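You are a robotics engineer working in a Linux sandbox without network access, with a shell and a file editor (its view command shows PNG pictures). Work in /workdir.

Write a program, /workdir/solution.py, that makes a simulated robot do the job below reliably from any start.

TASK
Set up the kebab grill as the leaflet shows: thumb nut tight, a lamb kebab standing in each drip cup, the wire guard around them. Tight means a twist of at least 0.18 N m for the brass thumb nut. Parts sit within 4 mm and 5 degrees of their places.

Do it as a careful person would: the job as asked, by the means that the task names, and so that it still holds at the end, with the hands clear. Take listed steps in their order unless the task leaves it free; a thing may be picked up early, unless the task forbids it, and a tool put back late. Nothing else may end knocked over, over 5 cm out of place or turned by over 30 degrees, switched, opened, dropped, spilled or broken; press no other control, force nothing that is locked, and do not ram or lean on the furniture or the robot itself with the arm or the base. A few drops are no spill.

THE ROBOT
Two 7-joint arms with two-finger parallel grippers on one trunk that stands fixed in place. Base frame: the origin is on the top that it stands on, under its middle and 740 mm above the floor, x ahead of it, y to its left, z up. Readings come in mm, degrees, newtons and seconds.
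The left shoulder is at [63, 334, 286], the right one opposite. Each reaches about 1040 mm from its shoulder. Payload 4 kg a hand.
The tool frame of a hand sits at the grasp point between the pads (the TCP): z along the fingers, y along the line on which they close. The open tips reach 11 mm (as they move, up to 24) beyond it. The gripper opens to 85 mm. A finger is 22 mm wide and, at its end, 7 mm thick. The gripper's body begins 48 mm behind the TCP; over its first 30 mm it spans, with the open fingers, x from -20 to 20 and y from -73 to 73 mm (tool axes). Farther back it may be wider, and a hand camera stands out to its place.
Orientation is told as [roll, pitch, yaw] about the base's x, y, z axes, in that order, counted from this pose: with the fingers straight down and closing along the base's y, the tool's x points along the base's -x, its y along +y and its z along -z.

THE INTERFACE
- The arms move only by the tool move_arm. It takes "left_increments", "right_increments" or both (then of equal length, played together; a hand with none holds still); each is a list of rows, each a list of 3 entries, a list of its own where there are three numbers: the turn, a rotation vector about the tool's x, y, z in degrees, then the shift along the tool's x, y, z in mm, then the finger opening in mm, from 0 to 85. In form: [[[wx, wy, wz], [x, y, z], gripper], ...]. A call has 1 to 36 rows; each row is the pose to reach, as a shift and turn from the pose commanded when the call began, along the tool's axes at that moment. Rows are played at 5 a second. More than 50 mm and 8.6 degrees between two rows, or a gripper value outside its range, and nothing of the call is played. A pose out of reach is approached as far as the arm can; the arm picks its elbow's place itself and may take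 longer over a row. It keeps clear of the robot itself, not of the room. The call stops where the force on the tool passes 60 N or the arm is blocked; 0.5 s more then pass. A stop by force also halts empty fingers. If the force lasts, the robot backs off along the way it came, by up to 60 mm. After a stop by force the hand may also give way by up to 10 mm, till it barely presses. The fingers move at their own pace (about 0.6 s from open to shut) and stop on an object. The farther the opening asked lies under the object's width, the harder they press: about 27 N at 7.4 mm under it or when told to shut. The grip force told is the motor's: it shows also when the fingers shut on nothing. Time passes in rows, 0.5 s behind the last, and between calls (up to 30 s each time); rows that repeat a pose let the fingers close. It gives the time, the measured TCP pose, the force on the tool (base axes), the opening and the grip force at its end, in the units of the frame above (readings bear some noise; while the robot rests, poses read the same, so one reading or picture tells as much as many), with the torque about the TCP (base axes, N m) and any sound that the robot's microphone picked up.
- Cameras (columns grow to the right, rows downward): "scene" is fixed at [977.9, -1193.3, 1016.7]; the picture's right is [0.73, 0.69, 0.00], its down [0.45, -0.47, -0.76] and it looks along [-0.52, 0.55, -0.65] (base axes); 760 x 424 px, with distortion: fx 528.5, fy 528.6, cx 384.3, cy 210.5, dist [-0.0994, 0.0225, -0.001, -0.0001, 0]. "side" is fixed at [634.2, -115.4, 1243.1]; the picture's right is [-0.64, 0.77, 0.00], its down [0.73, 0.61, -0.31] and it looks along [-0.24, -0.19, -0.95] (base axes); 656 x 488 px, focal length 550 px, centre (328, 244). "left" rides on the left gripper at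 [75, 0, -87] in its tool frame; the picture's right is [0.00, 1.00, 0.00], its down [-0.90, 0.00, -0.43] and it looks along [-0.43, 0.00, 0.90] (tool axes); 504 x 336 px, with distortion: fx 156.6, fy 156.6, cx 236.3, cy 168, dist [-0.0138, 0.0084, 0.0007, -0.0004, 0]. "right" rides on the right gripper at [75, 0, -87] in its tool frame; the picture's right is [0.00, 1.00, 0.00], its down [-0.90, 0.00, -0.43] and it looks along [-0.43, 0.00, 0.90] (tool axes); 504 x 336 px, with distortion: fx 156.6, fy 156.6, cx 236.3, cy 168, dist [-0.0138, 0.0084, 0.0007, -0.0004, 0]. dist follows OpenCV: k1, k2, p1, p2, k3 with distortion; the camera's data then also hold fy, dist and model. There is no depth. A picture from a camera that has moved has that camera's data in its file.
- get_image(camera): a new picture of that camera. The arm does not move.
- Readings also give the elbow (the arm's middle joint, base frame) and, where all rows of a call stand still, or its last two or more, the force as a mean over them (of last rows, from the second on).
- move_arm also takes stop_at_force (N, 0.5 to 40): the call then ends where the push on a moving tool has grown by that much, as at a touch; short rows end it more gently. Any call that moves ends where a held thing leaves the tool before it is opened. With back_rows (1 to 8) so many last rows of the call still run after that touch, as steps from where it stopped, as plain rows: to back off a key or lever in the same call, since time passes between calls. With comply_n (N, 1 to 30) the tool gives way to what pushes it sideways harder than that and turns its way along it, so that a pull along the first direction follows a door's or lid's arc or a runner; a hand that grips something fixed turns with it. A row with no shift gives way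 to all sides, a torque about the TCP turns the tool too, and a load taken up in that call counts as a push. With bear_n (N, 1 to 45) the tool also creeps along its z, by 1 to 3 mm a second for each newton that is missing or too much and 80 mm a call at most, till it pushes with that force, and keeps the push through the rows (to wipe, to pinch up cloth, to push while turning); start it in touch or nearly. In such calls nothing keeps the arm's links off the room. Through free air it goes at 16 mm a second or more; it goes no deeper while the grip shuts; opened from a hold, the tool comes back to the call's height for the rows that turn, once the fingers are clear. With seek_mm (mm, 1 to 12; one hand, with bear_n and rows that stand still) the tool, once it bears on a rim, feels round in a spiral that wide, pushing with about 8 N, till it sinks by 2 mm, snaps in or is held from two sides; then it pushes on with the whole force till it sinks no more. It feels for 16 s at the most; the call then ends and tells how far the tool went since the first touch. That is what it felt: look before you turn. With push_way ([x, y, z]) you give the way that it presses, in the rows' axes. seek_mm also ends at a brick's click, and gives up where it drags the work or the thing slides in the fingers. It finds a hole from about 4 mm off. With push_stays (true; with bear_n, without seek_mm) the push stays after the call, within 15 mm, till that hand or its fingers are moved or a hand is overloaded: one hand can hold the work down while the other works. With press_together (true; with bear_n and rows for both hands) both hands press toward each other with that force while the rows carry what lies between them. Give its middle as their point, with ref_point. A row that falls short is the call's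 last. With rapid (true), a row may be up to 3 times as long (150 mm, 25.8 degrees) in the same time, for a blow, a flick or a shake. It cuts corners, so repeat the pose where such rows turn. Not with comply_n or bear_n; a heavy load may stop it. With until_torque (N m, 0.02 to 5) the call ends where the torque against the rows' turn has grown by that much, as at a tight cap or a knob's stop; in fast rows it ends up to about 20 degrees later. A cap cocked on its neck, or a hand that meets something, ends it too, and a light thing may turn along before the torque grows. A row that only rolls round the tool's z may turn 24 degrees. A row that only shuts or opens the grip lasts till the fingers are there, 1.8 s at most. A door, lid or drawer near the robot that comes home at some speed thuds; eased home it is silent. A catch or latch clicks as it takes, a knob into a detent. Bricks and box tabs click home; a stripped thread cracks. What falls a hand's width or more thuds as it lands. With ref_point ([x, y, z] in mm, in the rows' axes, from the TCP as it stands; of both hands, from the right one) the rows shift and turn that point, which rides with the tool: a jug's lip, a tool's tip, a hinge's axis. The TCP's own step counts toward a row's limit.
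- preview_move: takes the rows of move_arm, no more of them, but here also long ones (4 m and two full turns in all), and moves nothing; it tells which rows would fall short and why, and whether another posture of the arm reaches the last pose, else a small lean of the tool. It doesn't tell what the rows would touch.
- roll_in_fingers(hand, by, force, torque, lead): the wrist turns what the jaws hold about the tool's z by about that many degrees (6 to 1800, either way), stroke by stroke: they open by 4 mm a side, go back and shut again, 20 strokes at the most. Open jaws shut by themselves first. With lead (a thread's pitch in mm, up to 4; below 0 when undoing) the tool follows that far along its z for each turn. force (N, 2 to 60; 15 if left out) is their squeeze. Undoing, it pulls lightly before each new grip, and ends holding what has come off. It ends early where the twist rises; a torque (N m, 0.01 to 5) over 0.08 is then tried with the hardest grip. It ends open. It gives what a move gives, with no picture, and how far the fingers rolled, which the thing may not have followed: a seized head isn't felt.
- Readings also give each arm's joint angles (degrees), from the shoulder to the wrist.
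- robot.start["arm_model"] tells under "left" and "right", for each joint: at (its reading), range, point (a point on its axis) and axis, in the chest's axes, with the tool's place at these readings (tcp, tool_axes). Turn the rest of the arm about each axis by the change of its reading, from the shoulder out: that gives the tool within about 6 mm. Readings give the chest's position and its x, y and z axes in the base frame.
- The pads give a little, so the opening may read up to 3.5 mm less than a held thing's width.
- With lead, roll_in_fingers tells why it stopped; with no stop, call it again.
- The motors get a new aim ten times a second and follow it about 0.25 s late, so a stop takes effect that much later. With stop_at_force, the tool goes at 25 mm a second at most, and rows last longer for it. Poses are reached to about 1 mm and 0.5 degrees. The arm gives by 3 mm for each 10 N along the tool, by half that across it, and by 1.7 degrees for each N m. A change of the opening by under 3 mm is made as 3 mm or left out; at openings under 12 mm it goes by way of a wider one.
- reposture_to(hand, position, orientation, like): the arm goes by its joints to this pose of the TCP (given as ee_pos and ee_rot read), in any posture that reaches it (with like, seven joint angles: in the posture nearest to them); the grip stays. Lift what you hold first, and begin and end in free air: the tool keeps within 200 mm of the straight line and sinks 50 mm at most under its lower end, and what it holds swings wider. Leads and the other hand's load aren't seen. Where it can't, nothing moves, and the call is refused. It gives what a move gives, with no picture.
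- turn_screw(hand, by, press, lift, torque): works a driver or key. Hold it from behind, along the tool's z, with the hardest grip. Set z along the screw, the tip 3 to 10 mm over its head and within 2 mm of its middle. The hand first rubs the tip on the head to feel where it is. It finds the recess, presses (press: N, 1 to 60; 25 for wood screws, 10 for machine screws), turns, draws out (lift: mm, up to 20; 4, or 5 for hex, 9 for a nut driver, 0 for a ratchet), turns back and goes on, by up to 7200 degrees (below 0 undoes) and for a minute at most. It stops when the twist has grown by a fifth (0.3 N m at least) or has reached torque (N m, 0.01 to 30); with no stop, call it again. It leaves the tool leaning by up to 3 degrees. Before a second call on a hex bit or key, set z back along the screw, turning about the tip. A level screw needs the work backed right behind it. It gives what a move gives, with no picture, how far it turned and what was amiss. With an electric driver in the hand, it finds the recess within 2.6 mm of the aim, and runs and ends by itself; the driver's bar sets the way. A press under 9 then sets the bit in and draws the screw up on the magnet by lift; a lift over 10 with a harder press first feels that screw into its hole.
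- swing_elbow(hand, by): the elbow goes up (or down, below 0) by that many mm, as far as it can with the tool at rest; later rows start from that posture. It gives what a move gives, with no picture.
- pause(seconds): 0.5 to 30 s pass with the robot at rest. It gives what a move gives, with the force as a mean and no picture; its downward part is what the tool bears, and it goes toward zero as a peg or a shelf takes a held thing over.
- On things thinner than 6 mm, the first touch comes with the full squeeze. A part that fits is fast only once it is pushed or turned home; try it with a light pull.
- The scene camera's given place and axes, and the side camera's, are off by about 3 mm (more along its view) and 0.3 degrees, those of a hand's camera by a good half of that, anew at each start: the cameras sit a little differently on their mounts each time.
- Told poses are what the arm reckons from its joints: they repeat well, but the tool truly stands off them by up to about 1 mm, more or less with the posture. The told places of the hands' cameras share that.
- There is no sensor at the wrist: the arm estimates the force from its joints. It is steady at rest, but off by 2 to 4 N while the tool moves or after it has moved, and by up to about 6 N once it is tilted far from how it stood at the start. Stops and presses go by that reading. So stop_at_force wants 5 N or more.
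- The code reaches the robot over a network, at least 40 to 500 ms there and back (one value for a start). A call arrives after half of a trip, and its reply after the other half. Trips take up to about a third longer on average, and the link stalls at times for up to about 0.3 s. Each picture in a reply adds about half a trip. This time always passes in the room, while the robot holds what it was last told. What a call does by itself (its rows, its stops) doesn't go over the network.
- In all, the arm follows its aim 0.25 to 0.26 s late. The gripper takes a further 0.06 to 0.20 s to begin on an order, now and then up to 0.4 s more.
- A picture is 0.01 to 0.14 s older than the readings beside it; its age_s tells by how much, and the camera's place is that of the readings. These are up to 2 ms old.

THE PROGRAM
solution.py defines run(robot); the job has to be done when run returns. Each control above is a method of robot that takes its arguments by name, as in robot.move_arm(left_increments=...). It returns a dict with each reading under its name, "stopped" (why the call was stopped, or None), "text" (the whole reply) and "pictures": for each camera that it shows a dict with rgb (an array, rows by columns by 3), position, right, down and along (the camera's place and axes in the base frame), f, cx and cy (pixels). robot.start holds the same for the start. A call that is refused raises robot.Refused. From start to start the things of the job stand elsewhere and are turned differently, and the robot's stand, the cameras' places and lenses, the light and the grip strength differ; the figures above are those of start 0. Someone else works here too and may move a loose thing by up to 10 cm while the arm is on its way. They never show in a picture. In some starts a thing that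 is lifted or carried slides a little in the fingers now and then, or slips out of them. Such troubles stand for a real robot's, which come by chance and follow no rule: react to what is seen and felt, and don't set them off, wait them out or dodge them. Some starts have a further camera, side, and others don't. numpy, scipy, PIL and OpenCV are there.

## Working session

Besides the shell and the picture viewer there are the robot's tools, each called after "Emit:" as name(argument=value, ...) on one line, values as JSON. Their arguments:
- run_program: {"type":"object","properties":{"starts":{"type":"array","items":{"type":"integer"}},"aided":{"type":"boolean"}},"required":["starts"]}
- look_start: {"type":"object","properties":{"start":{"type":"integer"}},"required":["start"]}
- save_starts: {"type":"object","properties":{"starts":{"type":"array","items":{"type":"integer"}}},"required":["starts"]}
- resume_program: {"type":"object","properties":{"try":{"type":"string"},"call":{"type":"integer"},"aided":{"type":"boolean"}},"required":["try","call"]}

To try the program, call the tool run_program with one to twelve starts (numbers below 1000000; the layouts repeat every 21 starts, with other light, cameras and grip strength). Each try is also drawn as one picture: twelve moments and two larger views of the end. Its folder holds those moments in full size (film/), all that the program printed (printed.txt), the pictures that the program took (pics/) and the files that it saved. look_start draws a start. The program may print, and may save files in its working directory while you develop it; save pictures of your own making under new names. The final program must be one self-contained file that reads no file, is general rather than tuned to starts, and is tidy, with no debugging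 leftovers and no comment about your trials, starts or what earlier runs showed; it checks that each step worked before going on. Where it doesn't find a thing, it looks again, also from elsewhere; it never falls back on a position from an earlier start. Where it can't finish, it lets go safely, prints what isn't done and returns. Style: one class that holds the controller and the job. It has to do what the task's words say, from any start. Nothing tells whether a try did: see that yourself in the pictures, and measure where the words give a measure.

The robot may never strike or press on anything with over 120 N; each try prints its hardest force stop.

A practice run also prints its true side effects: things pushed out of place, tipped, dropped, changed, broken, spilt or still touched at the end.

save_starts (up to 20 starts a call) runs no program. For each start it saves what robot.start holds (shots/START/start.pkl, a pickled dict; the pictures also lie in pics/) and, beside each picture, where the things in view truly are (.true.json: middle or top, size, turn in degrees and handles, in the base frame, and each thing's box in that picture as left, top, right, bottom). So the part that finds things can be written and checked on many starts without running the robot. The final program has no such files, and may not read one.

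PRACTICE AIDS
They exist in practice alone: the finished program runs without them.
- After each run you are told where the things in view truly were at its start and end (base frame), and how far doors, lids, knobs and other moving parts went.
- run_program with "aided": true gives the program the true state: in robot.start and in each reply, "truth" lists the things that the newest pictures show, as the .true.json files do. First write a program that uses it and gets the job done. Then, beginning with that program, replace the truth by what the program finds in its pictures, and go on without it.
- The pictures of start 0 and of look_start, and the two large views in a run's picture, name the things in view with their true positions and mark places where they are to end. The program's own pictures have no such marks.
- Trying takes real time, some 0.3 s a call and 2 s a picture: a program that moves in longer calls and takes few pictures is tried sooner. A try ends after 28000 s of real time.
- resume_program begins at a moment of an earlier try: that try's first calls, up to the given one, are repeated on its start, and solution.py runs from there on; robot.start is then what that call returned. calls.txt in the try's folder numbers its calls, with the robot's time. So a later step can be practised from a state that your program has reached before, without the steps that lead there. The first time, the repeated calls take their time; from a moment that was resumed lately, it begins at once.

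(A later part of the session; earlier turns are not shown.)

```bash
cd /workdir; cat dev/src/7_job.py; grep -n "shut" dev/src/*.py
```

```text
    # ---------------------------------------------------------------- taking a part

    def holds(self, hand, grip):
        if grip.shut is None:
            return self.now[hand + '_grasp_force'] > 3.
        return abs(self.now[hand + '_opening'] - grip.width - .5) < 3.5

    def squeeze(self, hand, part, grip):
        """Shut the fingers on a part, in steps of (opening, force that is enough). A kebab must not be crushed:
        its handle is gripped once nothing wider is in the way, and never with a strong gripper's full force."""
        if grip.shut is None:
            steps = [(opening, 6.) for opening in np.arange(30., 16., -3.1)]
        elif part.kind == 'kebab':
            steps = [(19., 6.), (grip.shut + 3.2, 15.), (grip.shut, 15.)]
            steps += [(grip.shut - 3.2, 15.)] * (self.strength < 36)
        else:
            steps = [(grip.shut, 0.)]
        for opening, enough in steps:
            self.fingers(hand, opening)
            self.strength = max(self.strength, self.now[hand + '_grasp_force'])
            if self.now[hand + '_grasp_force'] > enough:
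                break
        return self.holds(hand, grip)

    def check_hold(self, hand):
        if not self.holds(hand, self.load[hand].grip):
            raise RuntimeError(f'the {self.load[hand].kind} slipped out')

    def take(self, plan):
        """Look closely, grip and lift. Returns the plan that was followed, or None if a new one is needed."""
        part, hand, kind = plan.part, plan.hand, plan.part.kind
        planned = part.pose = plan.pick @ np.linalg.inv(plan.grip.local)
        large = kind == 'guard' or kind in ('tube', 'kebab') and part.pose[2, 2] < .7
        views = self.look(self.top(part), 220. if large else 170., (hand,),
                          heading=self.bearing(plan.pick[:3, 0]), slant=20. * (kind == 'kebab'))
        if views:
            self.examine(part, views)
        if np.abs(self.apply(part.pose - planned, self.part_points(kind))).max() > 4:
            plan = self.plan(part, plan.grips, [plan.goal], (hand,))
            if plan is None:
                return None
            planned = part.pose = plan.pick @ np.linalg.inv(plan.grip.local)
        self.misses.append(plan.pick)
        self.opening[hand] = self.gap[hand] = plan.grip.gap
        if not self.travel(hand, self.shifted(plan.pick, 65 * UP)):
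            raise RuntimeError(f'there is no clear way to the {kind}')
        self.examine(part, views + [self.snap(hand)])
        pick = part.pose @ np.linalg.inv(planned) @ plan.pick
        away = UP - pick[2, 1] * pick[:3, 1]
        near = self.shifted(pick, 28 * away)
        self.move(hand, near, 12., stop_at_force=9)
        self.settle(hand, near)
        self.move(hand, self.shifted(self.aim[hand], -28 * away), 4., stop_at_force=8)
        if np.linalg.norm(self.pose(hand)[:3, 3] - pick[:3, 3]) < 4:
            if self.squeeze(hand, part, plan.grip):
                self.misses.pop()
                self.lift(hand, part, plan.grip)
                return plan
            self.fingers(hand, plan.grip.gap)
        self.move(hand, self.shifted(self.aim[hand], 65 * away), 20.)
        raise RuntimeError(f'the fingers did not get hold of the {kind}')

    def lift(self, hand, part, grip):
        """Note how the part sits between the pads, and raise it."""
        racked = part.kind == 'kebab' and self.stands('kebab', part.pose)
        hold = np.linalg.inv(self.pose(hand)) @ part.pose
        if part.kind != 'guard':
            axis = hold[:3, 2] * [1, 0, 1] / np.hypot(hold[0, 2], hold[2, 2])
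            hold = self.nudged(hold, grip.pivot, np.r_[0., 0., 0., self.swing(hold[:3, 2], axis)])
            hold[1, 3] = 0.
        vars(part).update(hold=hold, grip=grip, origin=self.aim[hand], hole=None, seat=None, mishaps=0)
        self.load[hand] = part
        self.rise(hand, 75. if racked else 45.)
        self.check_hold(hand)
        if part.kind in ('kebab', 'guard'):
            view = self.snap(hand)
            self.refit_hold(part, view)
            if racked and part.pose[2, 3] < RACK_Z:
                part.hole = self.find_hole(view, part.pose[:3, 3] * [1, 1, 0])

    def find_hole(self, view, near):
        """Where the tip of a kebab stood in the rack, by the dark hole that it has left."""
        spots = self.grid(near - 11, near + 11, .5).reshape(-1, 3)
        spots, around = spots[np.linalg.norm(spots - near, axis=1) < 11], self.flat(np.arange(0., 360., 45.))
        tops = spots[:, None] + RACK_Z * UP
        hole, rim = (self.sample(self.hue(view, 'light'), self.project(view, tops + radius * around))
                     for radius in (.7, 6.))
        return spots[np.argmax(np.quantile(rim, .25, axis=1) - hole.mean(axis=1))] + HOLE_Z * UP

    # ---------------------------------------------------------------- placing a part

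    def plumb(self, tool, hold, foot):
        """The tool pose near `tool` that has the held part upright with its foot at `foot`."""
        axes = (tool @ hold)[:3, :3]
        return self.frame(foot, self.turn(self.swing(axes[:, 2], UP)) @ axes) @ np.linalg.inv(hold)

    def refit_hold(self, part, view):
        """See how the part sits in the fingers now; the picture tells little along its line of sight."""
        if part.kind == 'guard':
            return self.refit_guard(part, view)
        if part.kind == 'kebab':
            return self.refit_kebab(part, view) if part.grip.shut else None
        pose, side, none = view.tool @ part.hold, view.tool[:3, 1], np.zeros(3)
        ray = pose[:3, 3] + MARKS[part.kind].rims[0][1] * pose[:3, 2] - view.pose[:3, 3]
        across = np.cross(side, ray / np.linalg.norm(ray))
        shifts = [np.r_[2.5 * across, none], np.r_[.5 * side, none]]

        def fitted(freedoms):
            rough, _ = self.fit([view], part.kind, pose, freedoms, 1., 8)
            return self.fit([view], part.kind, rough, np.array(freedoms) / 2, 0., 8)

        (shifted, score), (turned, better) = fitted(shifts), fitted(shifts + [np.r_[none, 5 * side]])
        part.hold = np.linalg.inv(view.tool) @ (turned if better > score + .1 * (part.kind != 'tube') else shifted)

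    def refit_guard(self, part, view):
        """The guard hangs from its rim and may sag or swing any way."""
        spread, best = np.array([3., 1.5, 3., 7., 6., 3.]), np.zeros(6)

        def swung(trials):
            return self.frame(trials[..., :3], self.turn(trials[..., 3:])) @ part.hold

        for soft, share in ((2.5, 1.), (1., .4), (0., .2)):
            best, top = self.climb(lambda trials: self.match(view, 'guard', view.tool @ swung(trials), soft)
                                   - .003 * ((trials / spread) ** 2).sum(axis=1), best, share * spread, 10, 300)
        part.hold = swung(best)
        if top < .2 or abs(part.hold[1, 2]) > .11:
            raise RuntimeError('the guard hangs askew')

    def kebab_hulls(self):
        """Points round each piece of a kebab and round its handle, in its own frame."""
        corners = np.array(list(itertools.product((-1, 1), repeat=3)))
        bevels = np.r_[np.eye(3), (1 - np.eye(3)) / 2 ** .5]
        hulls = [(corners[:, None] * (piece[3:6] - radius + radius * bevels)).reshape(-1, 3)
                 @ (self.turn([*piece[6:8], 0.]) @ self.spin(piece[8])).T + piece[:3]
                 for piece, radius in zip(PIECES, itertools.cycle((3.5, .6)))]
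        around = self.flat(np.arange(0., 360., 30.))
        handle = [radius * around + z * UP for radius, z in ((3.5, 147.6), (5.5, 150.1), (6.2, 154.6), (6.2, 180.))]
        return np.array(hulls + [np.vstack(handle)])

    def painter(self, view, pose, fine, coarse):
        """A measure for a kebab near `pose`: it is drawn, and its colours are weighed with the picture's
        between two blurs."""
        red, green, blue = np.moveaxis(self.blur(view.rgb, .5), -1, 0)
        tints = np.dstack([(red - green) / (red + green + 30), (green - blue) / (green + blue + 30) / 2])
        tints = (self.blur(tints, fine) - self.blur(tints, coarse)) * self.in_sight(view)[..., None]
        low = np.round(self.project(view, pose[:3, 3] + 100 * pose[:3, 2]) - [30, 90]).astype(int)
        tints = cv2.warpAffine(tints, np.c_[3 * np.eye(2), 1 - 3 * low], (180, 510), flags=cv2.INTER_CUBIC)
        tints, hulls, colours = cv2.split(tints), self.kebab_hulls(), np.zeros((2, 256), np.float32)
        colours[:, 1:len(hulls)] = PIECES[:, 9:].T

        def measure(poses):
            pixels = self.project(view, self.apply(poses[:, None], hulls))
            scores = []
            for pieces in np.round(8 * (3 * (pixels - low) + 1)).astype(np.int32):
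                drawing = np.zeros(tints[0].shape, np.uint8)
                for label, piece in enumerate(pieces, 1):
                    cv2.fillConvexPoly(drawing, cv2.convexHull(piece), label, cv2.LINE_8, 3)
                scores.append(sum(np.vdot(cv2.LUT(drawing, colour), tint) for colour, tint in zip(colours, tints)))
            return np.array(scores) / (6 + 3 * coarse / 1.8) + 6 * self.match(view, 'kebab', poses, fine)

        return measure

    def refit_kebab(self, part, view):
        """A kebab leans in its rack, and it may slide or swing between the pads. Trials hold its shifts along the
        pads, its axis and across the pads, its swings in and out of their plane, and its spin."""
        pose, side = view.tool @ part.hold, view.tool[:3, 1]
        ahead, likely = np.cross(side, pose[:3, 2]), np.array([1.5, 1.5, .8, 4., .6, 1e3])

        def moved(trials):
            changes = np.c_[trials[:, :3] @ [ahead, pose[:3, 2], side], trials[:, 3:5] @ [side, ahead]]
            return self.nudged(pose, 165., changes) @ self.frame(axes=self.spin(trials[:, 5]))

        def score(*blurs):
            measure = self.painter(view, pose, *blurs)
            return lambda trials: measure(moved(trials)) - .4 * np.log1p((trials / likely) ** 2).sum(axis=1)

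        rough, fine = score(1.2, 5.), score(.3, 1.8)
        slides, swings, spins = (-20, -13, -7, 0, 6), np.arange(-20., 21., 2.5), (0, 22, 45, 67)
        trials = np.array(list(itertools.product([0.], slides, [0.], swings, [0.], spins)))
        best, _ = max((self.climb(rough, trial, [2., 3., .3, 1.5, .2, 15.], 6, 48)
                       for trial in trials[np.argsort(-rough(trials))[:3]]), key=lambda fit: fit[1])
        best, _ = max((self.climb(fine, best + spin * np.eye(6)[5], [1.2, 1.5, .5, .7, .4, 5.], 8, 80)
                       for spin in range(0, 360, 90)), key=lambda fit: fit[1])
        best, part.score = self.climb(fine, best, [.8, .8, .4, .4, .3, 2.], 12, 100)
        if part.score > 10:
            part.hold = np.linalg.inv(view.tool) @ moved(best[None])[0]

    def height(self, hand, goal):
        """How far the foot of the held part is over its place."""
        return (self.pose(hand) @ self.load[hand].hold)[2, 3] - goal.pose[2, 3]

    def lower(self, hand, goal, height, step):
        """Let the held part down to `height` over its place, or till it bears. Returns whether it does."""
        down = self.shifted(self.aim[hand], (height - self.height(hand, goal)) * UP)
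        stopped = self.move(hand, down, step, stop_at_force=7)
        self.check_hold(hand)
        return stopped

    def feel_in(self, hand):
        """Feel round for the hole or the rim under the held part."""
        self.play(hand, np.array([self.aim[hand]] * 3), bear_n=8, seek_mm=4, push_way=(-self.aim[hand][2, :3]).tolist())
        self.aim[hand] = self.pose(hand)

    def touch(self, hand, goal, pose):
        """Bring the held part over the tool pose `pose` and let it down. Returns its height then."""
        over = self.shifted(pose, max(self.height(hand, goal), goal.entry + 7) * UP)
        self.move(hand, self.shifted(self.aim[hand], (over[2, 3] - self.aim[hand][2, 3]) * UP), 10.)
        self.move(hand, over, 10.)
        self.settle(hand, over, 1.)
        if self.height(hand, goal) < goal.entry + 9 or not self.lower(hand, goal, goal.entry + 7, 10.):
            self.settle(hand, self.shifted(pose, (goal.entry + 7) * UP))
            self.lower(hand, goal, -8., 2.5 if goal.entry > 50 else 1.4)
        return self.height(hand, goal)

    def sight(self, hand, part, goal):
        """The tool pose that has the held part in its place, by a picture; by another one if the part has slipped."""
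        for _ in range(3):
            before, view = part.hold, self.snap(hand)
            self.refit_hold(part, view)
            if goal.final and part.kind != 'guard' and self.track([view]) > 15:
                raise RuntimeError('the grill was moved')
            place = self.goal(part.kind, goal.seat) if goal.final else goal
            pose = self.plumb(self.aim[hand], part.hold, place.pose[:3, 3])
            if np.linalg.norm((part.hold - before)[:3, 3]) < 5:
                break
            self.move(hand, self.shifted(pose, max(goal.drop, self.height(hand, goal)) * UP), 10.)
        return pose

    def insert(self, hand, part, goal):
        """Aim the held part and let it down all the way, feeling for its place if it catches."""
        for _ in range(3):
            pose, depth = self.sight(hand, part, goal), PLACES[part.kind].slack
            if part.kind == 'nut':
                depth = self.touch(hand, goal, self.shifted(pose, 4.5 * pose[:3, 1])) - 1.4
            if depth < self.touch(hand, goal, pose) < goal.entry + 6:
                self.feel_in(hand)
                self.lower(hand, goal, -8., 2.5 if goal.entry > 50 else 1.4)
            height = self.height(hand, goal)
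            if height < depth:
                return
            back = goal.drop - height if part.kind == 'guard' else 18
            self.move(hand, self.shifted(self.aim[hand], back * UP), 10.)
        raise RuntimeError(f'the {part.kind} does not go into its place')

    def spear(self, hand, kebab, goal):
        """Let the held kebab down into its hole; if its tip catches, try all round. A picture has to show
        that it went into the hole, not down beside the cup's sleeve."""
        for aside in np.r_[np.zeros((1, 3)), 3 * self.flat([180., 0., 60., 240., 120., 300.])]:
            pose = self.sight(hand, kebab, goal)
            hole = (pose @ kebab.hold)[:2, 3]
            height = self.touch(hand, goal, self.shifted(pose, self.spin(self.bearing(pose[:3, 0])) @ aside))
            if height < PLACES['kebab'].slack:
                self.refit_hold(kebab, self.snap(hand))
                tip = (self.pose(hand) @ kebab.hold)[:2, 3]
                if np.linalg.norm(tip - hole) < 6 and abs(self.height(hand, goal)) < 8:
                    return
            self.move(hand, self.shifted(self.aim[hand], (goal.drop - height) * UP), 10.)
        raise RuntimeError('the kebab does not go into its place')

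    def release(self, hand, spread):
        part = self.load[hand]
        part.pose = self.pose(hand) @ part.hold
        self.fingers(hand, min(part.grip.width + spread, 85.))
        self.load[hand] = None

    def carry(self, hand, pose):
        if not self.travel(hand, pose):
            raise RuntimeError(f'there is no clear way for the {self.load[hand].kind}')
        self.check_hold(hand)

    def put(self, hand, goal, pose):
        """Bring the held part to its place, with the tool at about `pose`, let go and see that it's there."""
        part = self.load[hand]
        part.seat = goal.seat
        self.carry(hand, self.plumb(pose, part.hold, goal.pose[:3, 3] + goal.drop * UP))
        (self.spear if part.kind == 'kebab' else self.insert)(hand, part, goal)
        self.release(hand, goal.spread)
        tight = part.kind == 'nut' and self.tighten(hand, part)
        self.rise(hand, 50.)
        if not (tight if part.kind == 'nut' else self.seated(part)):
            raise RuntimeError(f'the {part.kind} does not sit as it should')
        part.placed, self.doubt = True, None
        if part.kind == 'cup':
            self.cups[goal.seat] = part

    def set_down(self, hand, pose, spread):
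        """Let the held part down with the tool at `pose`, and let go."""
        self.carry(hand, self.shifted(pose, 45 * UP))
        self.move(hand, self.shifted(pose, 12 * UP), 8., stop_at_force=7)
        self.move(hand, self.shifted(pose, -2 * UP), 2., stop_at_force=7)
        if self.aim[hand][2, 3] > pose[2, 3] + 15:
            self.feel_in(hand)
        self.release(hand, spread)
        self.rise(hand, 50.)

    def seated(self, part):
        """Whether a look from above, or failing that a second one, shows the part in its place."""
        kind = part.kind
        for side in (None, self.bearing(self.middle(part) - self.grill)):
            top = self.goal(kind, part.seat).pose[:3, 3] + SHAPES[kind][-1][2] * UP
            slant = 20. * (kind == 'kebab' or side is not None)
            views = self.look(top, 260. if kind in ('ring', 'cup') else 200., slant=slant, side=side)
            if not views:
                return side is None
            self.track(views)
            place = self.goal(kind, part.seat).pose
            if kind == 'kebab':
                across = self.bearing(views[0].pose[:3, 3] - top) + 90
                views += self.look(top, 200., (self.busy,), slant=30., side=across)
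                pose, score = self.fit_lean(views, place)
                sits = score > 4.2 and self.stands('kebab', pose)
            else:
                pose, score = self.fit(views, kind, place, np.eye(6)[:2] * 1.5, .7, 8, 48)
                sits = score > (.5 if kind == 'cup' else .3) and np.linalg.norm(pose[:3, 3] - place[:3, 3]) < 4.5
            if sits:
                part.pose = pose
                return True
        return False

    def fit_lean(self, views, upright):
        """A kebab that stands on its tip as the pictures have it lean, and how well it shows."""
        def leaning(trials):
            return upright @ self.frame(axes=self.turn(trials * [1, 1, 0]) @ self.spin(trials[:, 2]))

        def score(*blurs):
            measures = [self.painter(view, upright, *blurs) for view in views]
            return lambda trials: (np.mean([measure(leaning(trials)) for measure in measures], axis=0)
                                   - .05 * (trials[:, :2] ** 2).sum(axis=1))

        best, _ = self.climb(score(1.2, 5.), np.zeros(3), [2.5, 2.5, 30.], 6, 64)
        best, top = self.climb(score(.3, 1.8), best, [1., 1., 15.], 6, 64)
        return leaning(best[None])[0], top

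    def tighten(self, hand, nut):
        """Run the nut down its stud and turn the wrist back. Returns whether it took the twist twice in a row."""
        self.fingers(hand, GRIPS['nut'].gap)
        poses = self.alike('nut', self.frame(nut.pose[:3, 3])) @ self.grip_frame('nut', 0., 1.)
        pose = poses[np.argmax(poses[:, :3, 1] @ self.aim[hand][:3, 1])]
        self.move(hand, pose, 5.)
        self.settle(hand, pose)
        wrist, stops = self.now[hand + '_joint angles'][6], ''
        while not stops.endswith('xx') and len(stops) < 6:
            self.now = self.robot.roll_in_fingers(hand=hand, by=1080, force=15, torque=NUT_TORQUE, lead=1)
            stops += 'x' if any(word in (self.now['stopped'] or '') for word in ('twist', 'too hard')) else '-'
        self.aim[hand] = self.pose(hand)
        self.opening[hand] = self.gap[hand] = GRIPS['nut'].gap
        self.move(hand, self.shifted(self.aim[hand], 25 * UP), 12.)
        back = np.sign(self.shoulder[hand][1]) * (wrist - self.now[hand + '_joint angles'][6])
        self.play(hand, self.aim[hand] @ self.frame(axes=self.spin(np.linspace(0., back, int(abs(back) / 8) + 2)[1:])))
        nut.pose[2, 3] = NUT_Z
        return stops.endswith('xx')

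    # ---------------------------------------------------------------- the job

    def bring(self, kind):
        """Take a part of this kind to its place, or to a stopover. Till that is done, the part is in doubt,
        and then whatever may have leant on it."""
        self.doubt = self.loose(kind)[0]
        plan = self.choose(kind)
        self.doubt, origin = plan.part, self.middle(plan.part)
        plan = self.take(plan)
        if plan and plan.goal.final:
            self.put(plan.hand, plan.goal, plan.put)
        elif plan:
            self.set_down(plan.hand, plan.put, plan.goal.spread)
        if not plan:
            self.doubt = None
        elif plan.goal.final or plan.part.pose[2, 2] > .99:
            leaning = [part for part in self.beside(origin) if part.fallen and abs(part.pose[2, 2]) < .98]
            self.doubt = leaning[0] if leaning else None

    def unload(self, hand):
        """After a mishap: note where the part was lost, or put it back where it came from.
        A kebab is first tried at another seat."""
        part = self.load[hand]
        if not self.holds(hand, part.grip):
            self.release(hand, 25.)
            part.pose[2, 3] += min(self.sunk(part.pose, self.part_points(part.kind)) + 10, 0.)
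            self.rise(hand, 40.)
            return
        self.balked.append((part.kind, part.seat))
        self.rise(hand, 20.)
        part.mishaps += 1
        if part.kind == 'kebab' and part.seat is not None and part.mishaps < 3:
            held = Item(local=np.linalg.inv(part.hold), width=part.grip.width)
            for goal in self.goals('kebab'):
                rating, pose = self.best_put(hand, part, held, goal)
                if rating > 0:
                    return self.put(hand, goal, pose)
        if part.hole is None:
            return self.set_down(hand, part.origin, part.grip.gap - part.grip.width)
        hole = Item(pose=self.frame(part.hole), drop=50., entry=RACK_Z - HOLE_Z, final=False)
        self.carry(hand, self.plumb(part.origin, part.hold, part.hole + hole.drop * UP))
        self.spear(hand, part, hole)
        self.release(hand, 12.)
        self.rise(hand, 50.)

    def prepare(self):
        """Get the arms ready and learn where everything is, keeping over the tallest part meanwhile."""
        views = [self.view_of(picture, camera) for camera, picture in self.robot.start['pictures'].items()]
        self.unknown = [(0., 0., 3000., -1., 195.)]
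        for hand in HANDS:
            self.unwind(hand)
        self.find_grill(views)
        for hand in HANDS[::1 if self.busy == 'left' else -1]:
            self.check_camera(hand)
        self.survey()

    def work(self):
        """Place the parts in the leaflet's order. Whatever goes wrong, find out how things stand and go on.
        The grill is looked over when troubles pile up, and before the guard goes on."""
        least = np.inf
        while left := [kind for kind in PLACES for _ in range(self.wanted(kind))]:
            if len(left) < least:
                least, steps, troubles, review = len(left), 0, [], left == ['guard']
                tiles = [(x, y, 0.) for x in (30., -240.) for y in (-300., 300., 0., -600., 600.)]
            steps += 1
            self.unknown = self.part_posts(self.doubt) if self.doubt and not self.load[self.busy] else []
            if len(troubles) > 8 or steps > 40 or not tiles and not self.loose(left[0]):
                found = troubles and self.loose(left[0])
                raise RuntimeError(troubles[-1] if found else f'the {left[0]} is not to be had')
            try:
                if self.load[self.busy]:
                    self.unload(self.busy)
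                elif self.doubt:
                    point = self.middle(self.doubt)
                    self.forget(self.doubt)
                    self.doubt = None
                    self.search(point)
                elif review:
                    review = False
                    self.search(self.grill)
                elif self.loose(left[0]):
                    self.bring(left[0])
                else:
                    self.search(self.grill + tiles.pop(0))
            except (RuntimeError, self.robot.Refused) as error:
                troubles.append(error)
                review = len(troubles) % 2 == 0

    def run(self):
        try:
            self.prepare()
            self.work()
        except Exception as error:
            left = ', '.join(f'{self.wanted(kind)} {kind}' for kind in PLACES if self.wanted(kind))
            print(f'Not done: {left} ({error})')
        for hand in HANDS:
            with contextlib.suppress(RuntimeError, self.robot.Refused):
                if self.load[hand]:
                    self.move(hand, self.shifted(self.aim[hand], -300 * UP), 5., stop_at_force=7)
                    self.release(hand, 20.)
                    self.rise(hand, 50.)
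                self.rest(hand)


def run(robot):
    KebabGrill(robot).run()
dev/src/0_head.py:76:    'ring': Item(low=2.5, length=8., gap=68., width=50., shut=43., tilts=(40, 44, -54, -58)),
dev/src/0_head.py:77:    'tube': Item(low=98., length=30., gap=68., width=46., shut=38., tilts=(0, 15, -15, 30, -30)),
dev/src/0_head.py:78:    'cap': Item(low=3.5, length=14., gap=68., width=50., shut=0., tilts=(0, 15, -15, 30, -30)),
dev/src/0_head.py:79:    'nut': Item(low=4.5, length=12., gap=50., width=29., shut=0., tilts=(0, 15, -15, 30, -30)),
dev/src/0_head.py:80:    'cup': Item(low=22., length=12., gap=32., width=13., shut=0., tilts=(22, 15, 30, 38, 46, 54, -30, -38)),
dev/src/0_head.py:81:    'kebab': Item(low=148., length=32., gap=34., width=12.5, shut=9., tilts=(15, 0, 25)),
dev/src/0_head.py:82:    'guard': Item(low=120., length=28., gap=30., width=4.5, shut=0., tilts=(0, 18, -18, 33, -33)),
dev/src/1_motion.py:316:        """Open or shut the fingers and return the gap between them."""
dev/src/2_plan.py:77:                     gap=usual.gap, width=usual.width, shut=usual.shut, pivot=usual.low, tilt=tilt)
dev/src/2_plan.py:91:            asked = None if meat else max(GRIPS[part.kind].shut, width - 6.5)
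dev/src/2_plan.py:92:            shut, spread = (np.vstack([self.box_points(box, 8.) for box in self.finger_boxes(gap)])
dev/src/2_plan.py:106:                    fingers = np.vstack([self.apply(way[0], shut), *self.apply(way, spread)])
dev/src/2_plan.py:112:                            gap=width + more, width=width, shut=asked, pivot=pivot, tilt=tilt)
dev/src/7_job.py:5:        if grip.shut is None:
dev/src/7_job.py:12:        if grip.shut is None:
dev/src/7_job.py:15:            steps = [(19., 6.), (grip.shut + 3.2, 15.), (grip.shut, 15.)]
dev/src/7_job.py:16:            steps += [(grip.shut - 3.2, 15.)] * (self.strength < 36)
dev/src/7_job.py:18:            steps = [(grip.shut, 0.)]
dev/src/7_job.py:103:            return self.refit_kebab(part, view) if part.grip.shut else None
```

```bash
cd /workdir; cat dev/src/0_head.py dev/src/1_motion.py
```

```text
"""Set up the kebab grill as its leaflet shows.

Lengths are in mm and angles in degrees. Poses are 4x4 frames in the robot's base frame. A part's
frame has its origin in the middle of its foot and z along its axis.
"""
import contextlib
import itertools
from types import SimpleNamespace as Item

import cv2
import numpy as np
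from scipy import ndimage, optimize
from scipy.spatial.transform import Rotation

HANDS = ('left', 'right')
UP = np.array([0., 0., 1.])

# The robot.
UPPER_ARM, FOREARM, WRIST = 420.8, 314.4, 309.4
PAD_HALF, FINGER_LINK = 11., 57.15
CAMERA = np.array([75., 0., -87.])
HAND_BOXES = [((62, 98), (-24, 24), (-118, -83)), ((38, 62), (-15, 15), (-120, -105)),
              ((-56, -31), (-22, 22), (-125, -82)), ((55, 85), (-45, 45), (-190, -145))]
HAND_DRUMS = [(38, -100), (38, -120), (46, -142), (46, -175), (46, -210), (46, -250), (50, -300)]
EFFORT = np.array([7., 1., 1., 5., 5., 3.])
STAND = [(0., 0., 50., -1., 130.), (-60., 0., 40., -1., 130.), (-105., 0., 40., -1., 1500.)]

# The grill.
BASE_RADIUS, PLATE_RADIUS, PLATE_Z, STUD_Z, GUARD_RADIUS = 107., 94., 48., 204., 97.5
SEATS, SEAT_CIRCLE, SEAT_RADIUS, SEAT_Z = 7, 68., 18., 54.
BOARD_HALF, BOARD_Z = np.array([124., 148.]), 10.
RACK_HALF, RACK_Z, HOLE_Z = np.array([110., 46.]), 35., 10.
HOLES = np.array([(30. * index, 26. * (-1) ** index, 0.) for index in range(-3, 4)])
NUT_Z, NUT_TORQUE = 196., .35
CUBES = np.array([46., 75., 104., 133.])
# The cubes and slices of a kebab from the tip up: middle, half sizes, tilts and twist, and how red
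# and how yellow each is.
PIECES = np.array([
    (-.7, -.7, 48.2, 11., 10.1, 11., 2.1, -2.8, .3, 1., 0.),
    (-.2, .2, 62.5, 11.9, 11., 2.8, -3.2, -1.5, 38.9, -.7, .5),
    (.5, .3, 74.6, 10.5, 9.7, 10., -2.7, .3, 72.7, 1., 0.),
    (-.1, -.2, 88.7, 10.7, 11.6, 2.3, 4.3, -1., 22.4, 0., 0.),
    (.3, .5, 103.5, 9.5, 10.4, 10.5, -2., 1., 57.9, 1., 0.),
    (-.1, -.1, 116.9, 11.5, 10.5, 2.4, 5.1, -2.9, 6.7, .1, 1.),
    (-.1, .8, 130.7, 10.2, 9.3, 9.7, -2.8, -1.4, 42.2, 1., 0.),
])

# Each kind of part as a stack of cylinders (radius, from, to).
SHAPES = {
    'ring': [(26., 0., 10.), (17., 10., 17.)],
    'tube': [(23., 0., 130.)],
    'cap': [(17.5, 0., 6.), (25., 6., 14.)],
    'nut': [(7.5, 0., 5.), (14.7, 5., 16.)],
    'cup': [(15., 0., 8.), (23.3, 8., 20.), (6.5, 20., 34.)],
    'kebab': [(2.25, 0., 36.), (13.5, 36., 141.), (6.3, 141., 180.)],
    'guard': [(100., 0., 148.)],
}
# What shows of each in a picture: rims (radius, height, weight; a weight under 0 marks a lower rim,
# of which the near half shows), a dark hole (height, radius in it, radius on its wall, weight) and
# straight sides (radius, from, to, weight).
MARKS = {
    'ring': Item(rims=[(26.2, 10., .4), (26.2, 0., -.1), (8.8, 17.3, .25), (17., 17.3, .1)], hole=(17., 6., 13., .2),
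                 sides=None),
    'tube': Item(rims=[(23., 130., .35), (18.3, 130., .2), (23., 0., -.15)], hole=None, sides=(23., 5., 125., .5)),
    'cap': Item(rims=[(25.2, 13.5, .55), (25.2, 6., -.1), (3., 14., .15)], hole=(14., 1., 7., .25), sides=None),
    'nut': Item(rims=[(14.5, 16., .55), (14.5, 4., -.1), (3., 16., .15)], hole=(16., 1., 7., .25), sides=None),
    'cup': Item(rims=[(23.7, 20.5, .6), (4., 33.7, .3)], hole=(33.7, 2., 5.7, .15), sides=None),
    'kebab': Item(rims=[(6., 180., .4)], hole=None, sides=(6.2, 146., 177., .6)),
    'guard': Item(rims=[(99., 148., .3), (96., 148., .25), (96., 132., .15), (97.5, 75., .25), (97.5, 12., .25)],
                  hole=None, sides=None),
}
# How each is gripped: height of the pads' lowest corner over the foot, length of the contact above
# it, finger gap before the grip, width in the grip, opening asked (what may break is pressed less),
# and the tool's leans, the preferred one first.
GRIPS = {
    'ring': Item(low=2.5, length=8., gap=68., width=50., shut=43., tilts=(40, 44, -54, -58)),
    'tube': Item(low=98., length=30., gap=68., width=46., shut=38., tilts=(0, 15, -15, 30, -30)),
    'cap': Item(low=3.5, length=14., gap=68., width=50., shut=0., tilts=(0, 15, -15, 30, -30)),
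    'nut': Item(low=4.5, length=12., gap=50., width=29., shut=0., tilts=(0, 15, -15, 30, -30)),
    'cup': Item(low=22., length=12., gap=32., width=13., shut=0., tilts=(22, 15, 30, 38, 46, 54, -30, -38)),
    'kebab': Item(low=148., length=32., gap=34., width=12.5, shut=9., tilts=(15, 0, 25)),
    'guard': Item(low=120., length=28., gap=30., width=4.5, shut=0., tilts=(0, 18, -18, 33, -33)),
}
# Where the pads may hold a part that lies awkwardly (from, to, width), and the tilts at which it may
# be set down on the way, the better ones first: let go at one of the first group, it falls upright.
ZONES = {'ring': [(0., 10., 50.)], 'tube': [(70., 125., 46.)], 'cap': [(6., 14., 50.)], 'nut': [(5., 16., 29.)],
         'cup': [(21., 34., 13.), (8., 20., 46.), (0., 8., 30.)], 'guard': [],
         'kebab': [(148., 180., 12.5), *((cube - 9, cube + 9, 27.) for cube in CUBES)]}
RESTS = {'ring': [(0, 25, 45, 60), (66,), (85,), (180,)], 'cap': [(0, 25, 45, 60, 70), (78,), (180,)],
         'nut': [(0, 25, 45, 58), (66, 90), (180,)], 'cup': [(0, 20, 35), (60, 80), (138,)],
         'tube': [(0,), (90,)], 'kebab': [(90,)], 'guard': [(0,)]}
# Where each goes: the height of its foot, and how far over that it is aimed, first can catch, and
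# may seem to stand when it is home.
PLACES = {
    'ring': Item(z=48., drop=175., entry=130., slack=3.),
    'tube': Item(z=58., drop=168., entry=7., slack=4.),
    'cap': Item(z=182., drop=45., entry=22., slack=3.),
    'nut': Item(z=201., drop=30., entry=3., slack=3.),
    'cup': Item(z=48., drop=40., entry=6., slack=3.),
    'kebab': Item(z=58., drop=45., entry=24., slack=6.),
    'guard': Item(z=40., drop=222., entry=8., slack=7.5),
}


class KebabGrill:
    """The controller of the two arms and the job that they do."""

    def __init__(self, robot):
        self.robot, self.now = robot, robot.start
        self.shoulder = {hand: self.now['chest position'] + np.array([60., side, 0.])
                         for hand, side in zip(HANDS, (330., -330.))}
        self.aim = {hand: self.pose(hand) for hand in HANDS}
        self.gap, self.opening, self.strength = dict.fromkeys(HANDS, 85.), dict.fromkeys(HANDS, 85.), 0.
        self.load, self.mount, self.busy, self.doubt = dict.fromkeys(HANDS), {}, None, None
        self.grill, self.front, self.area, self.board, self.rack = None, 0., None, None, None
        self.parts, self.cups, self.unknown, self.misses, self.tried, self.balked = [], {}, [], [], [], []

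    # ---------------------------------------------------------------- frames

    @staticmethod
    def frame(position=(0., 0., 0.), axes=np.eye(3)):
        position, axes = np.asarray(position, float), np.asarray(axes, float)
        out = np.zeros(np.broadcast_shapes(position.shape[:-1], axes.shape[:-2]) + (4, 4))
        out[..., :3, :3], out[..., :3, 3], out[..., 3, 3] = axes, position, 1.
        return out

    @staticmethod
    def shifted(pose, by):
        by = np.asarray(by, float)
        out = pose + np.zeros(by.shape[:-1] + (4, 4))
        out[..., :3, 3] += by
        return out

    @staticmethod
    def turn(vector):
        vector = np.asarray(vector, float)
        matrices = Rotation.from_rotvec(vector.reshape(-1, 3), degrees=True).as_matrix()
        return matrices.reshape(vector.shape[:-1] + (3, 3))

    @classmethod
    def spin(cls, angle):
        return cls.turn(np.multiply.outer(angle, UP))

    @staticmethod
    def swing(start, end):
        """The shortest turn from one direction to another, as a rotation vector."""
        normal = np.cross(start, end)
        size = np.linalg.norm(normal, axis=-1, keepdims=True)
        angle = np.degrees(np.arctan2(size, np.sum(start * end, -1, keepdims=True)))
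        return np.where(size > 1e-9, normal / np.maximum(size, 1e-9), [1., 0., 0.]) * angle

    @staticmethod
    def flat(angle):
        angle = np.radians(angle)
        return np.stack([np.cos(angle), np.sin(angle), np.zeros_like(angle)], -1)

    @staticmethod
    def bearing(vector):
        return np.degrees(np.arctan2(vector[..., 1], vector[..., 0]))

    @staticmethod
    def wrap(angle, period=360.):
        return (angle + period / 2) % period - period / 2

    @staticmethod
    def apply(pose, points):
        return points @ np.swapaxes(pose[..., :3, :3], -1, -2) + pose[..., None, :3, 3]

    @classmethod
    def facing(cls, heading, tilt=0.):
        """Tool axes with the camera toward `heading`; the wrist leans that way by `tilt`."""
        lean = cls.turn(np.multiply.outer(tilt, [0., -1., 0.]))
        return cls.spin(heading) @ np.diag([1., -1., -1.]) @ lean

    @classmethod
    def line(cls, start, end, step=45., turn=8.):
        """Poses on the straight way to `end`, without `start`."""
        shift = end[:3, 3] - start[:3, 3]
        vector = Rotation.from_matrix(start[:3, :3].T @ end[:3, :3]).as_rotvec(degrees=True)
        count = int(np.ceil(max(np.linalg.norm(shift) / step, np.linalg.norm(vector) / turn, 1.)))
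        share = np.arange(1, count + 1)[:, None] / count
        return cls.frame(start[:3, 3] + share * shift, start[:3, :3] @ cls.turn(share * vector))

    # ---------------------------------------------------------------- the arms

    def pose(self, hand):
        axes = Rotation.from_euler('xyz', self.now[hand + '_ee_rot'], degrees=True).as_matrix()
        return self.frame(self.now[hand + '_ee_pos'], axes @ np.diag([-1., 1., -1.]))

    def posture(self, hand, poses):
        """The elbow-up posture of tool poses, with `slack`, its least distance to a joint limit."""
        x, z = poses[..., :3, 0], poses[..., :3, 2]
        wrist = poses[..., :3, 3] - WRIST * z - self.shoulder[hand]
        span, radius = np.linalg.norm(wrist, axis=-1), np.hypot(wrist[..., 0], wrist[..., 1])
        azimuth = self.bearing(wrist)
        out = self.flat(azimuth)
        cosine = (span ** 2 + UPPER_ARM ** 2 - FOREARM ** 2) / (2 * span * UPPER_ARM)
        rise = np.arctan2(wrist[..., 2], radius) + np.arccos(np.clip(cosine, -1, 1))
        elbow = UPPER_ARM * (np.cos(rise)[..., None] * out + np.sin(rise)[..., None] * UP)
        fore = (wrist - elbow) / np.linalg.norm(wrist - elbow, axis=-1, keepdims=True)
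        normal, side = np.cross(fore, z), np.cross(UP, out)
        across = np.cross(z, normal)

        def angle(start, end, about):
            return np.degrees(np.arctan2(np.sum(np.cross(start, end) * about, -1), np.sum(start * end, -1)))

        bend = np.degrees(np.arccos(np.clip(np.sum(fore * z, -1), -1, 1)))
        twist, roll = angle(side, normal, fore), angle(across, x, z)
        slack = np.min([(span - 250) / 3, (724 - span) / 2, (radius - 110) / 3, bend - 14, 113 - bend,
                        115 - abs(twist), (150 - abs(roll)) / 2, (135 - abs(azimuth)) / 2], axis=0)
        mirror = np.sign(self.shoulder[hand][1])
        fold = np.degrees(rise - np.arctan2(fore[..., 2], np.sum(fore * out, -1)))
        joints = [-mirror * azimuth, 90 - np.degrees(rise), 0., fold, mirror * twist, bend, mirror * roll]
        return Item(slack=slack, roll=roll, joints=joints,
                    elbow=elbow + self.shoulder[hand], wrist=wrist + self.shoulder[hand])

    @staticmethod
    def tip_reach(opening):
        """How far the finger tips stand beyond the TCP."""
        return np.sqrt(FINGER_LINK ** 2 - (opening / 2 - 6.) ** 2) - 33.2

    @classmethod
    def finger_boxes(cls, opening):
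        """The fingers and their knuckles as boxes (x, y and z ranges) in the tool frame."""
        tip, half, wide = cls.tip_reach(opening), opening / 2, 61 + 12 * np.sqrt(opening / 85)
        finger = np.array([[(-11, 11), (half, half + 6.5), (tip - 7, tip)],
                           [(-11, 11), (half, half + 13.5), (tip - 42, tip - 7)],
                           [(-14, 14), (half + 3, half + 31), (tip - 62, tip - 46)]])
        return [*finger, *(finger * [[1], [-1], [1]]), np.array([(-20, 20), (-wide, wide), (-90, -48)])]

    @staticmethod
    def box_points(box, step):
        grid = np.stack(np.meshgrid(*[np.linspace(a, b, int(np.ceil(abs(b - a) / step)) + 1) for a, b in box],
                                    indexing='ij'), -1)
        inner = np.zeros(grid.shape[:3], bool)
        inner[1:-1, 1:-1, 1:-1] = True
        return grid[~inner]

    @classmethod
    def hand_points(cls, *openings):
        """Points on the outside of the gripper, its camera and the wrist, in the tool frame."""
        boxes = [box for opening in openings for box in cls.finger_boxes(opening)[:-1]]
        boxes += [cls.finger_boxes(max(openings))[-1], *HAND_BOXES]
        drums = [radius * cls.flat(np.arange(0, 360, 22.5)) + z * UP for radius, z in HAND_DRUMS]
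        return np.vstack([cls.box_points(box, 15.) for box in boxes] + drums)

    @classmethod
    def part_points(cls, kind):
        """Points on the outside of a part, in its own frame."""
        rings = []
        for radius, low, high in SHAPES[kind]:
            around = radius * cls.flat(np.linspace(0, 360, int(max(4, radius / 3)) + 2, endpoint=False))
            rings += [around + z * UP for z in np.linspace(low, high, int((high - low) / 40) + 2)]
        return np.vstack(rings)

    def body_points(self, hand):
        """The hand as it is now, with what it holds."""
        points, load = self.hand_points(self.gap[hand]), self.load[hand]
        if load is None:
            return points
        return np.vstack([points, self.apply(load.hold, self.part_points(load.kind))])

    @staticmethod
    def distance(points, posts):
        """For each group of points, the least distance to upright cylinders (x, y, radius, from, to)."""
        low, high = points.min(axis=(0, 1)), points.max(axis=(0, 1))
        least = np.full(len(points), 60., np.float32)
        x, y, z = np.moveaxis(points.astype(np.float32), -1, 0).copy()
        for px, py, radius, bottom, top in np.asarray(posts, np.float32):
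            reach = radius + 60
            if low[0] - reach < px < high[0] + reach and low[1] - reach < py < high[1] + reach and low[2] < top + 60:
                side = np.sqrt((x - px) ** 2 + (y - py) ** 2) - radius
                least = np.minimum(least, np.maximum(side, np.maximum(z - top, bottom - z)).min(axis=1))
        return least

    def fence(self, points):
        """How far points keep inside the work area; the room behind and beside it is unknown."""
        back, right, left = self.area
        x, y, z = np.moveaxis(points, -1, 0)
        over = np.minimum(60 + .45 * z, 180)
        low = np.minimum(x - back, np.minimum(y - right, left - y)) + over
        high = np.minimum(x - min(back - 180, -150), np.minimum(y - min(right - 180, -450), max(left + 180, 450) - y))
        return np.maximum(low, np.minimum(high, z - 320)).min(axis=-1)

    def clearance(self, hand, poses, points, posts):
        """How far the given tool points and the forearm stay from the posts and the fence, for each pose."""
        arm, (back, right, left) = self.posture(hand, poses), self.area
        fore = arm.wrist[:, None] + np.linspace(0, 1, 5)[:, None] * (arm.elbow - arm.wrist)[:, None]
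        thick = np.array(posts) + [0, 0, 48, -48, 48]
        own = np.hypot(*(thick[:, :2] - self.shoulder[hand][:2]).T) < 1
        points, (x, y, _) = self.apply(poses, points), arm.elbow.T
        return np.min([self.distance(points, posts), self.distance(fore, thick[~own]),
                       self.fence(points), self.fence(fore) - 45,
                       x - max(back - 240, -130), y - min(right - 80, -385), max(left + 80, 385) - y], axis=0)

    def rest_pose(self, hand):
        """Where a hand waits: high, and well to its own side of the grill."""
        side = np.sign(self.shoulder[hand][1])
        aside = (self.grill[1] - self.shoulder[hand][1]) * side + 500 if self.grill is not None else 0.
        azimuth = side * np.clip(np.degrees(np.arcsin(np.clip(aside / 400, -1, 1))), -20, 70)
        return self.frame(self.shoulder[hand] * [1, 1, 0] + 400 * self.flat(azimuth) + 410 * UP, self.facing(azimuth))

    def fixed_posts(self):
        return [(*self.shoulder[hand][:2], 62., -1., 350.) for hand in HANDS] + STAND

    def robot_posts(self, hand, moving=False):
        """The robot's stand and the other arm as posts; the other arm at rest, unless `hand` is moving now."""
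        other = HANDS[hand == 'left']
        pose = self.aim[other] if moving else self.rest_pose(other)
        arm = self.posture(other, pose)
        joints = [self.shoulder[other], arm.elbow, arm.wrist, pose[:3, 3] - 60 * pose[:3, 2]]
        posts = self.fixed_posts()
        for start, end, radius in zip(joints, joints[1:], (70., 70., 100.)):
            posts += [(x, y, radius, z - 70, z + 70) for x, y, z in np.linspace(start, end, 5)]
        return posts

    def polar(self, hand, pose):
        """A tool pose as azimuth, radius and height about the arm's column, two leans and a spin."""
        offset = pose[:3, 3] - self.shoulder[hand]
        azimuth = self.bearing(offset)
        axes = self.spin(-azimuth) @ pose[:3, :3]
        lean = self.swing(-UP, axes[:, 2])
        roll = self.posture(hand, pose).roll
        spin = self.wrap(self.bearing(self.turn(-lean) @ axes[:, 0]) + roll) - roll
        return np.array([azimuth, np.hypot(*offset[:2]), pose[2, 3], lean[0], lean[1], spin])

    def sweep(self, hand, knots):
        """Tool poses, one a row, through knots given as by `polar`."""
        pieces = []
        for start, end in zip(knots, knots[1:]):
            change = end - start
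            length = np.linalg.norm([np.radians(change[0]) * max(start[1], end[1]), change[1], change[2]])
            angle = abs(change[0] + change[5]) + np.hypot(*change[3:5]) + abs(change[0]) * np.sin(
                np.radians(max(np.hypot(*start[3:5]), np.hypot(*end[3:5]))))
            count = int(np.ceil(max(length / 44, angle / 8.2) - 1e-3))
            pieces.append(start + np.arange(1, count + 1)[:, None] / max(count, 1) * change)
        way = np.vstack(pieces + [knots[-1]])
        position = self.shoulder[hand] * [1, 1, 0] + way[:, 1:2] * self.flat(way[:, 0]) + way[:, 2:3] * UP
        lean = self.turn(np.c_[way[:, 3:5], np.zeros(len(way))])
        return self.frame(position, self.spin(way[:, 0]) @ lean @ self.facing(way[:, 5]))

    def ways(self, first, last):
        """A family of ways between two knots, up, over and down; the shortest first."""
        def raised(knot, height, radius=None):
            knot = knot.copy()
            knot[2] = max(knot[2], height)
            if radius:
                knot[1], knot[3:5] = radius, 0.
            return knot

        ways, heights, shares = [], (0., 100., 160., 240., 290., 350., 420., 480.), (1., .5, 0.)
        for height, rise, sink in itertools.product(heights, shares, shares):
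            up = raised(first, first[2] + rise * (height - first[2]))
            down = raised(last, last[2] + sink * (height - last[2]))
            middles = [[], [raised((first + last) / 2, height)]]
            for radius in (380., 500.):
                middles += [[raised((first + last) / 2, height, radius)],
                            [raised(first, height, radius), raised(last, height, radius)]]
            ways += [np.array([first, up, *middle, down, last]) for middle in middles]
        return sorted({tuple(np.round(way, 1).ravel()): way for way in ways}.values(),
                      key=lambda way: np.linalg.norm(np.diff(way, axis=0) * EFFORT, axis=1).sum())

    def wander(self, first, last, passable):
        """A way between two knots that grows from both ends by random steps till they meet, or None."""
        chance, trees = np.random.default_rng(0), ([[first]], [[last]])
        for side in itertools.islice(itertools.cycle((0, 1)), 300):
            way = trees[side][chance.integers(len(trees[side]))]
            free = np.array([way[-1][0], 430., 330., 0., 0., way[-1][5] / 2])
            knot = way[-1] + chance.uniform(0., .7) * (free - way[-1] + 170 / EFFORT * chance.normal(size=6))
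            if passable(np.array([way[-1], knot])):
                trees[side].append(way + [knot])
                other = min(trees[1 - side], key=lambda other: np.linalg.norm((other[-1] - knot) * EFFORT))
                if passable(np.array([knot, other[-1]])):
                    return np.array(way + [knot] + other[::-1])[::1 - 2 * side]
        return None

    def route(self, hand, start, goal, points, posts, middle=None):
        """A short way for the given tool points that keeps within reach and clear of the posts, or None.
        The `middle` of a load is kept back from the table's front edge if that can be done."""
        first, last, ends = self.polar(hand, start), self.polar(hand, goal), np.array([start, goal])
        slack = min(0., self.posture(hand, ends).slack.min() - 3)
        room = np.minimum(self.clearance(hand, ends, points, posts) - 2, 22.)

        def height(poses):
            body = self.apply(poses, points)
            return (body[..., 2] - self.floor(body, 12.)).min()

        def passable(poses):
            away = np.linalg.norm(poses[:, None, :3, 3] - ends[:, :3, 3], axis=-1)
            needed = np.minimum((room + np.maximum(away - 150, 0) / 5).min(axis=1), 22.)
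            return (self.posture(hand, poses).slack.min() >= slack and height(poses) >= lowest
                    and np.all(self.clearance(hand, poses, points, posts) >= needed))

        def kept_back(poses, margin):
            ahead = (np.r_[ends, poses] @ middle)[:, :1]
            limit = max(*ahead[:2, 0], self.grill[0] + 40) + margin
            return self.shifted(poses, np.minimum(limit - ahead[2:], 0) * [1, 0, 0])

        lowest, ways = min(height(ends), 30.) - 1, self.ways(first, last)
        margins = () if middle is None else (0., 80.)
        sweeps = itertools.chain((kept_back(self.sweep(hand, knots), margin) for margin in margins for knots in ways),
                                 (self.sweep(hand, knots) for knots in ways))
        poses = next(filter(passable, sweeps), None)
        if poses is None:
            knots = self.wander(first, last, lambda knots: passable(self.sweep(hand, knots)))
            if knots is None:
                return None
            poses = self.sweep(hand, knots)
        return np.vstack([self.line(before, after, 49., 8.5) for before, after in zip([start, *poses], poses)])

    def play(self, hand, poses, **options):
        """Send tool poses as rows. Returns whether the arm was stopped or fell short."""
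        for first in range(0, len(poses), 20):
            rows = poses[first:first + 20]
            steps = np.linalg.inv(self.aim[hand]) @ rows
            turns = Rotation.from_matrix(steps[:, :3, :3]).as_rotvec(degrees=True)
            increments = [[turn.tolist(), step[:3, 3].tolist(), float(self.opening[hand])]
                          for turn, step in zip(turns, steps)]
            self.now = self.robot.move_arm(**{hand + '_increments': increments}, **options)
            reached = self.pose(hand)
            error = np.linalg.inv(rows[-1]) @ reached
            short = np.linalg.norm(error[:3, 3]) > 8 or Rotation.from_matrix(error[:3, :3]).magnitude() > .07
            if self.now['stopped'] or short:
                self.aim[hand] = reached
                return True
            self.aim[hand] = rows[-1]
        return False

    def move(self, hand, goal, step=45., **options):
        return self.play(hand, self.line(self.aim[hand], goal, step), **options)

    def fingers(self, hand, opening):
        """Open or shut the fingers and return the gap between them."""
        self.opening[hand] = opening
        self.play(hand, np.array([self.aim[hand]] * 3))
        self.gap[hand] = float(np.clip(self.now[hand + '_opening'], 0, 85))
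        return self.now[hand + '_opening']

    def settle(self, hand, goal, within=.35, tries=3):
        """Trim the tool's measured pose, or that of its load's foot, toward `goal`."""
        hold = self.load[hand].hold if self.load[hand] else np.eye(4)
        for _ in range(tries):
            error = ((goal - self.pose(hand)) @ hold)[:3, 3]
            if np.hypot(*error[:2]) < within:
                return
            self.move(hand, self.shifted(self.aim[hand], error))

    def raise_elbow(self, hand):
        """The elbow wanders as the arm moves; bring it back on top."""
        top = self.posture(hand, self.aim[hand]).elbow
        if np.linalg.norm(top - self.now[hand + '_elbow']) > 80:
            self.now = self.robot.swing_elbow(hand=hand, by=float(top[2] - self.now[hand + '_elbow'][2] + 20))

    def unwind(self, hand):
        """Rise, and get into the elbow-up posture that the planning counts on."""
        height = 470. if self.load[hand] else 390.
        self.move(hand, self.shifted(self.aim[hand], max(height - self.aim[hand][2, 3], 0.) * UP))
        if np.abs(np.subtract(self.now[hand + '_joint angles'], self.posture(hand, self.aim[hand]).joints)).max() > 75:
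            azimuth, radius = self.polar(hand, self.aim[hand])[:2]
            column = self.shoulder[hand] * [1, 1, 0]
            position = column + np.clip(radius, 350, 450) * self.flat(azimuth) + (height + 20) * UP
            goal = self.frame(position, self.facing(azimuth))
            self.now = self.robot.reposture_to(
                hand=hand, position=position.tolist(), orientation=[0., 0., float(self.wrap(azimuth + 180))],
                like=[float(angle) for angle in self.posture(hand, goal).joints])
            self.aim[hand] = self.pose(hand)

    def rest(self, hand):
        goal = self.rest_pose(hand)
        return np.linalg.norm(self.aim[hand][:3, 3] - goal[:3, 3]) < 30 or self.follow(hand, goal)

    def travel(self, hand, goal):
        """Bring the other hand to rest and this one to `goal`. False if there is no clear way."""
        other = HANDS[hand == 'left']
        if not self.rest(other):
            self.rest(hand)
            self.rest(other)
        self.busy = hand
        return self.follow(hand, goal)

    def follow(self, hand, goal):
        """Plan a way to `goal` and go along it. False if there is none."""
        load = self.load[hand]
        middle = load and load.hold @ [0., 0., SHAPES[load.kind][-1][2] / 2, 1.]
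        for _ in range(2):
            posts = self.posts(hand, moving=True)
            poses = self.route(hand, self.aim[hand], goal, self.body_points(hand), posts, middle)
            if poses is None:
                return False
            for piece in np.array_split(poses, -(-len(poses) // 16)):
                if self.play(hand, piece):
                    break
                self.raise_elbow(hand)
            else:
                return True
            if self.now['stopped']:
                raise RuntimeError(f"the {hand} hand was stopped on its way ({self.now['stopped']})")
            self.unwind(hand)
        return False

    def rise(self, hand, least):
        """Go straight up by `least`, and on till the hand and its load are clear of what stands about."""
        poses = self.shifted(self.aim[hand], np.arange(least, 260., 10.)[:, None] * UP)
        room = self.clearance(hand, poses, self.body_points(hand), self.posts(hand, moving=True))
        return self.move(hand, poses[np.argmax(room > min(room.max() - 1, 8.))], 18.)
```

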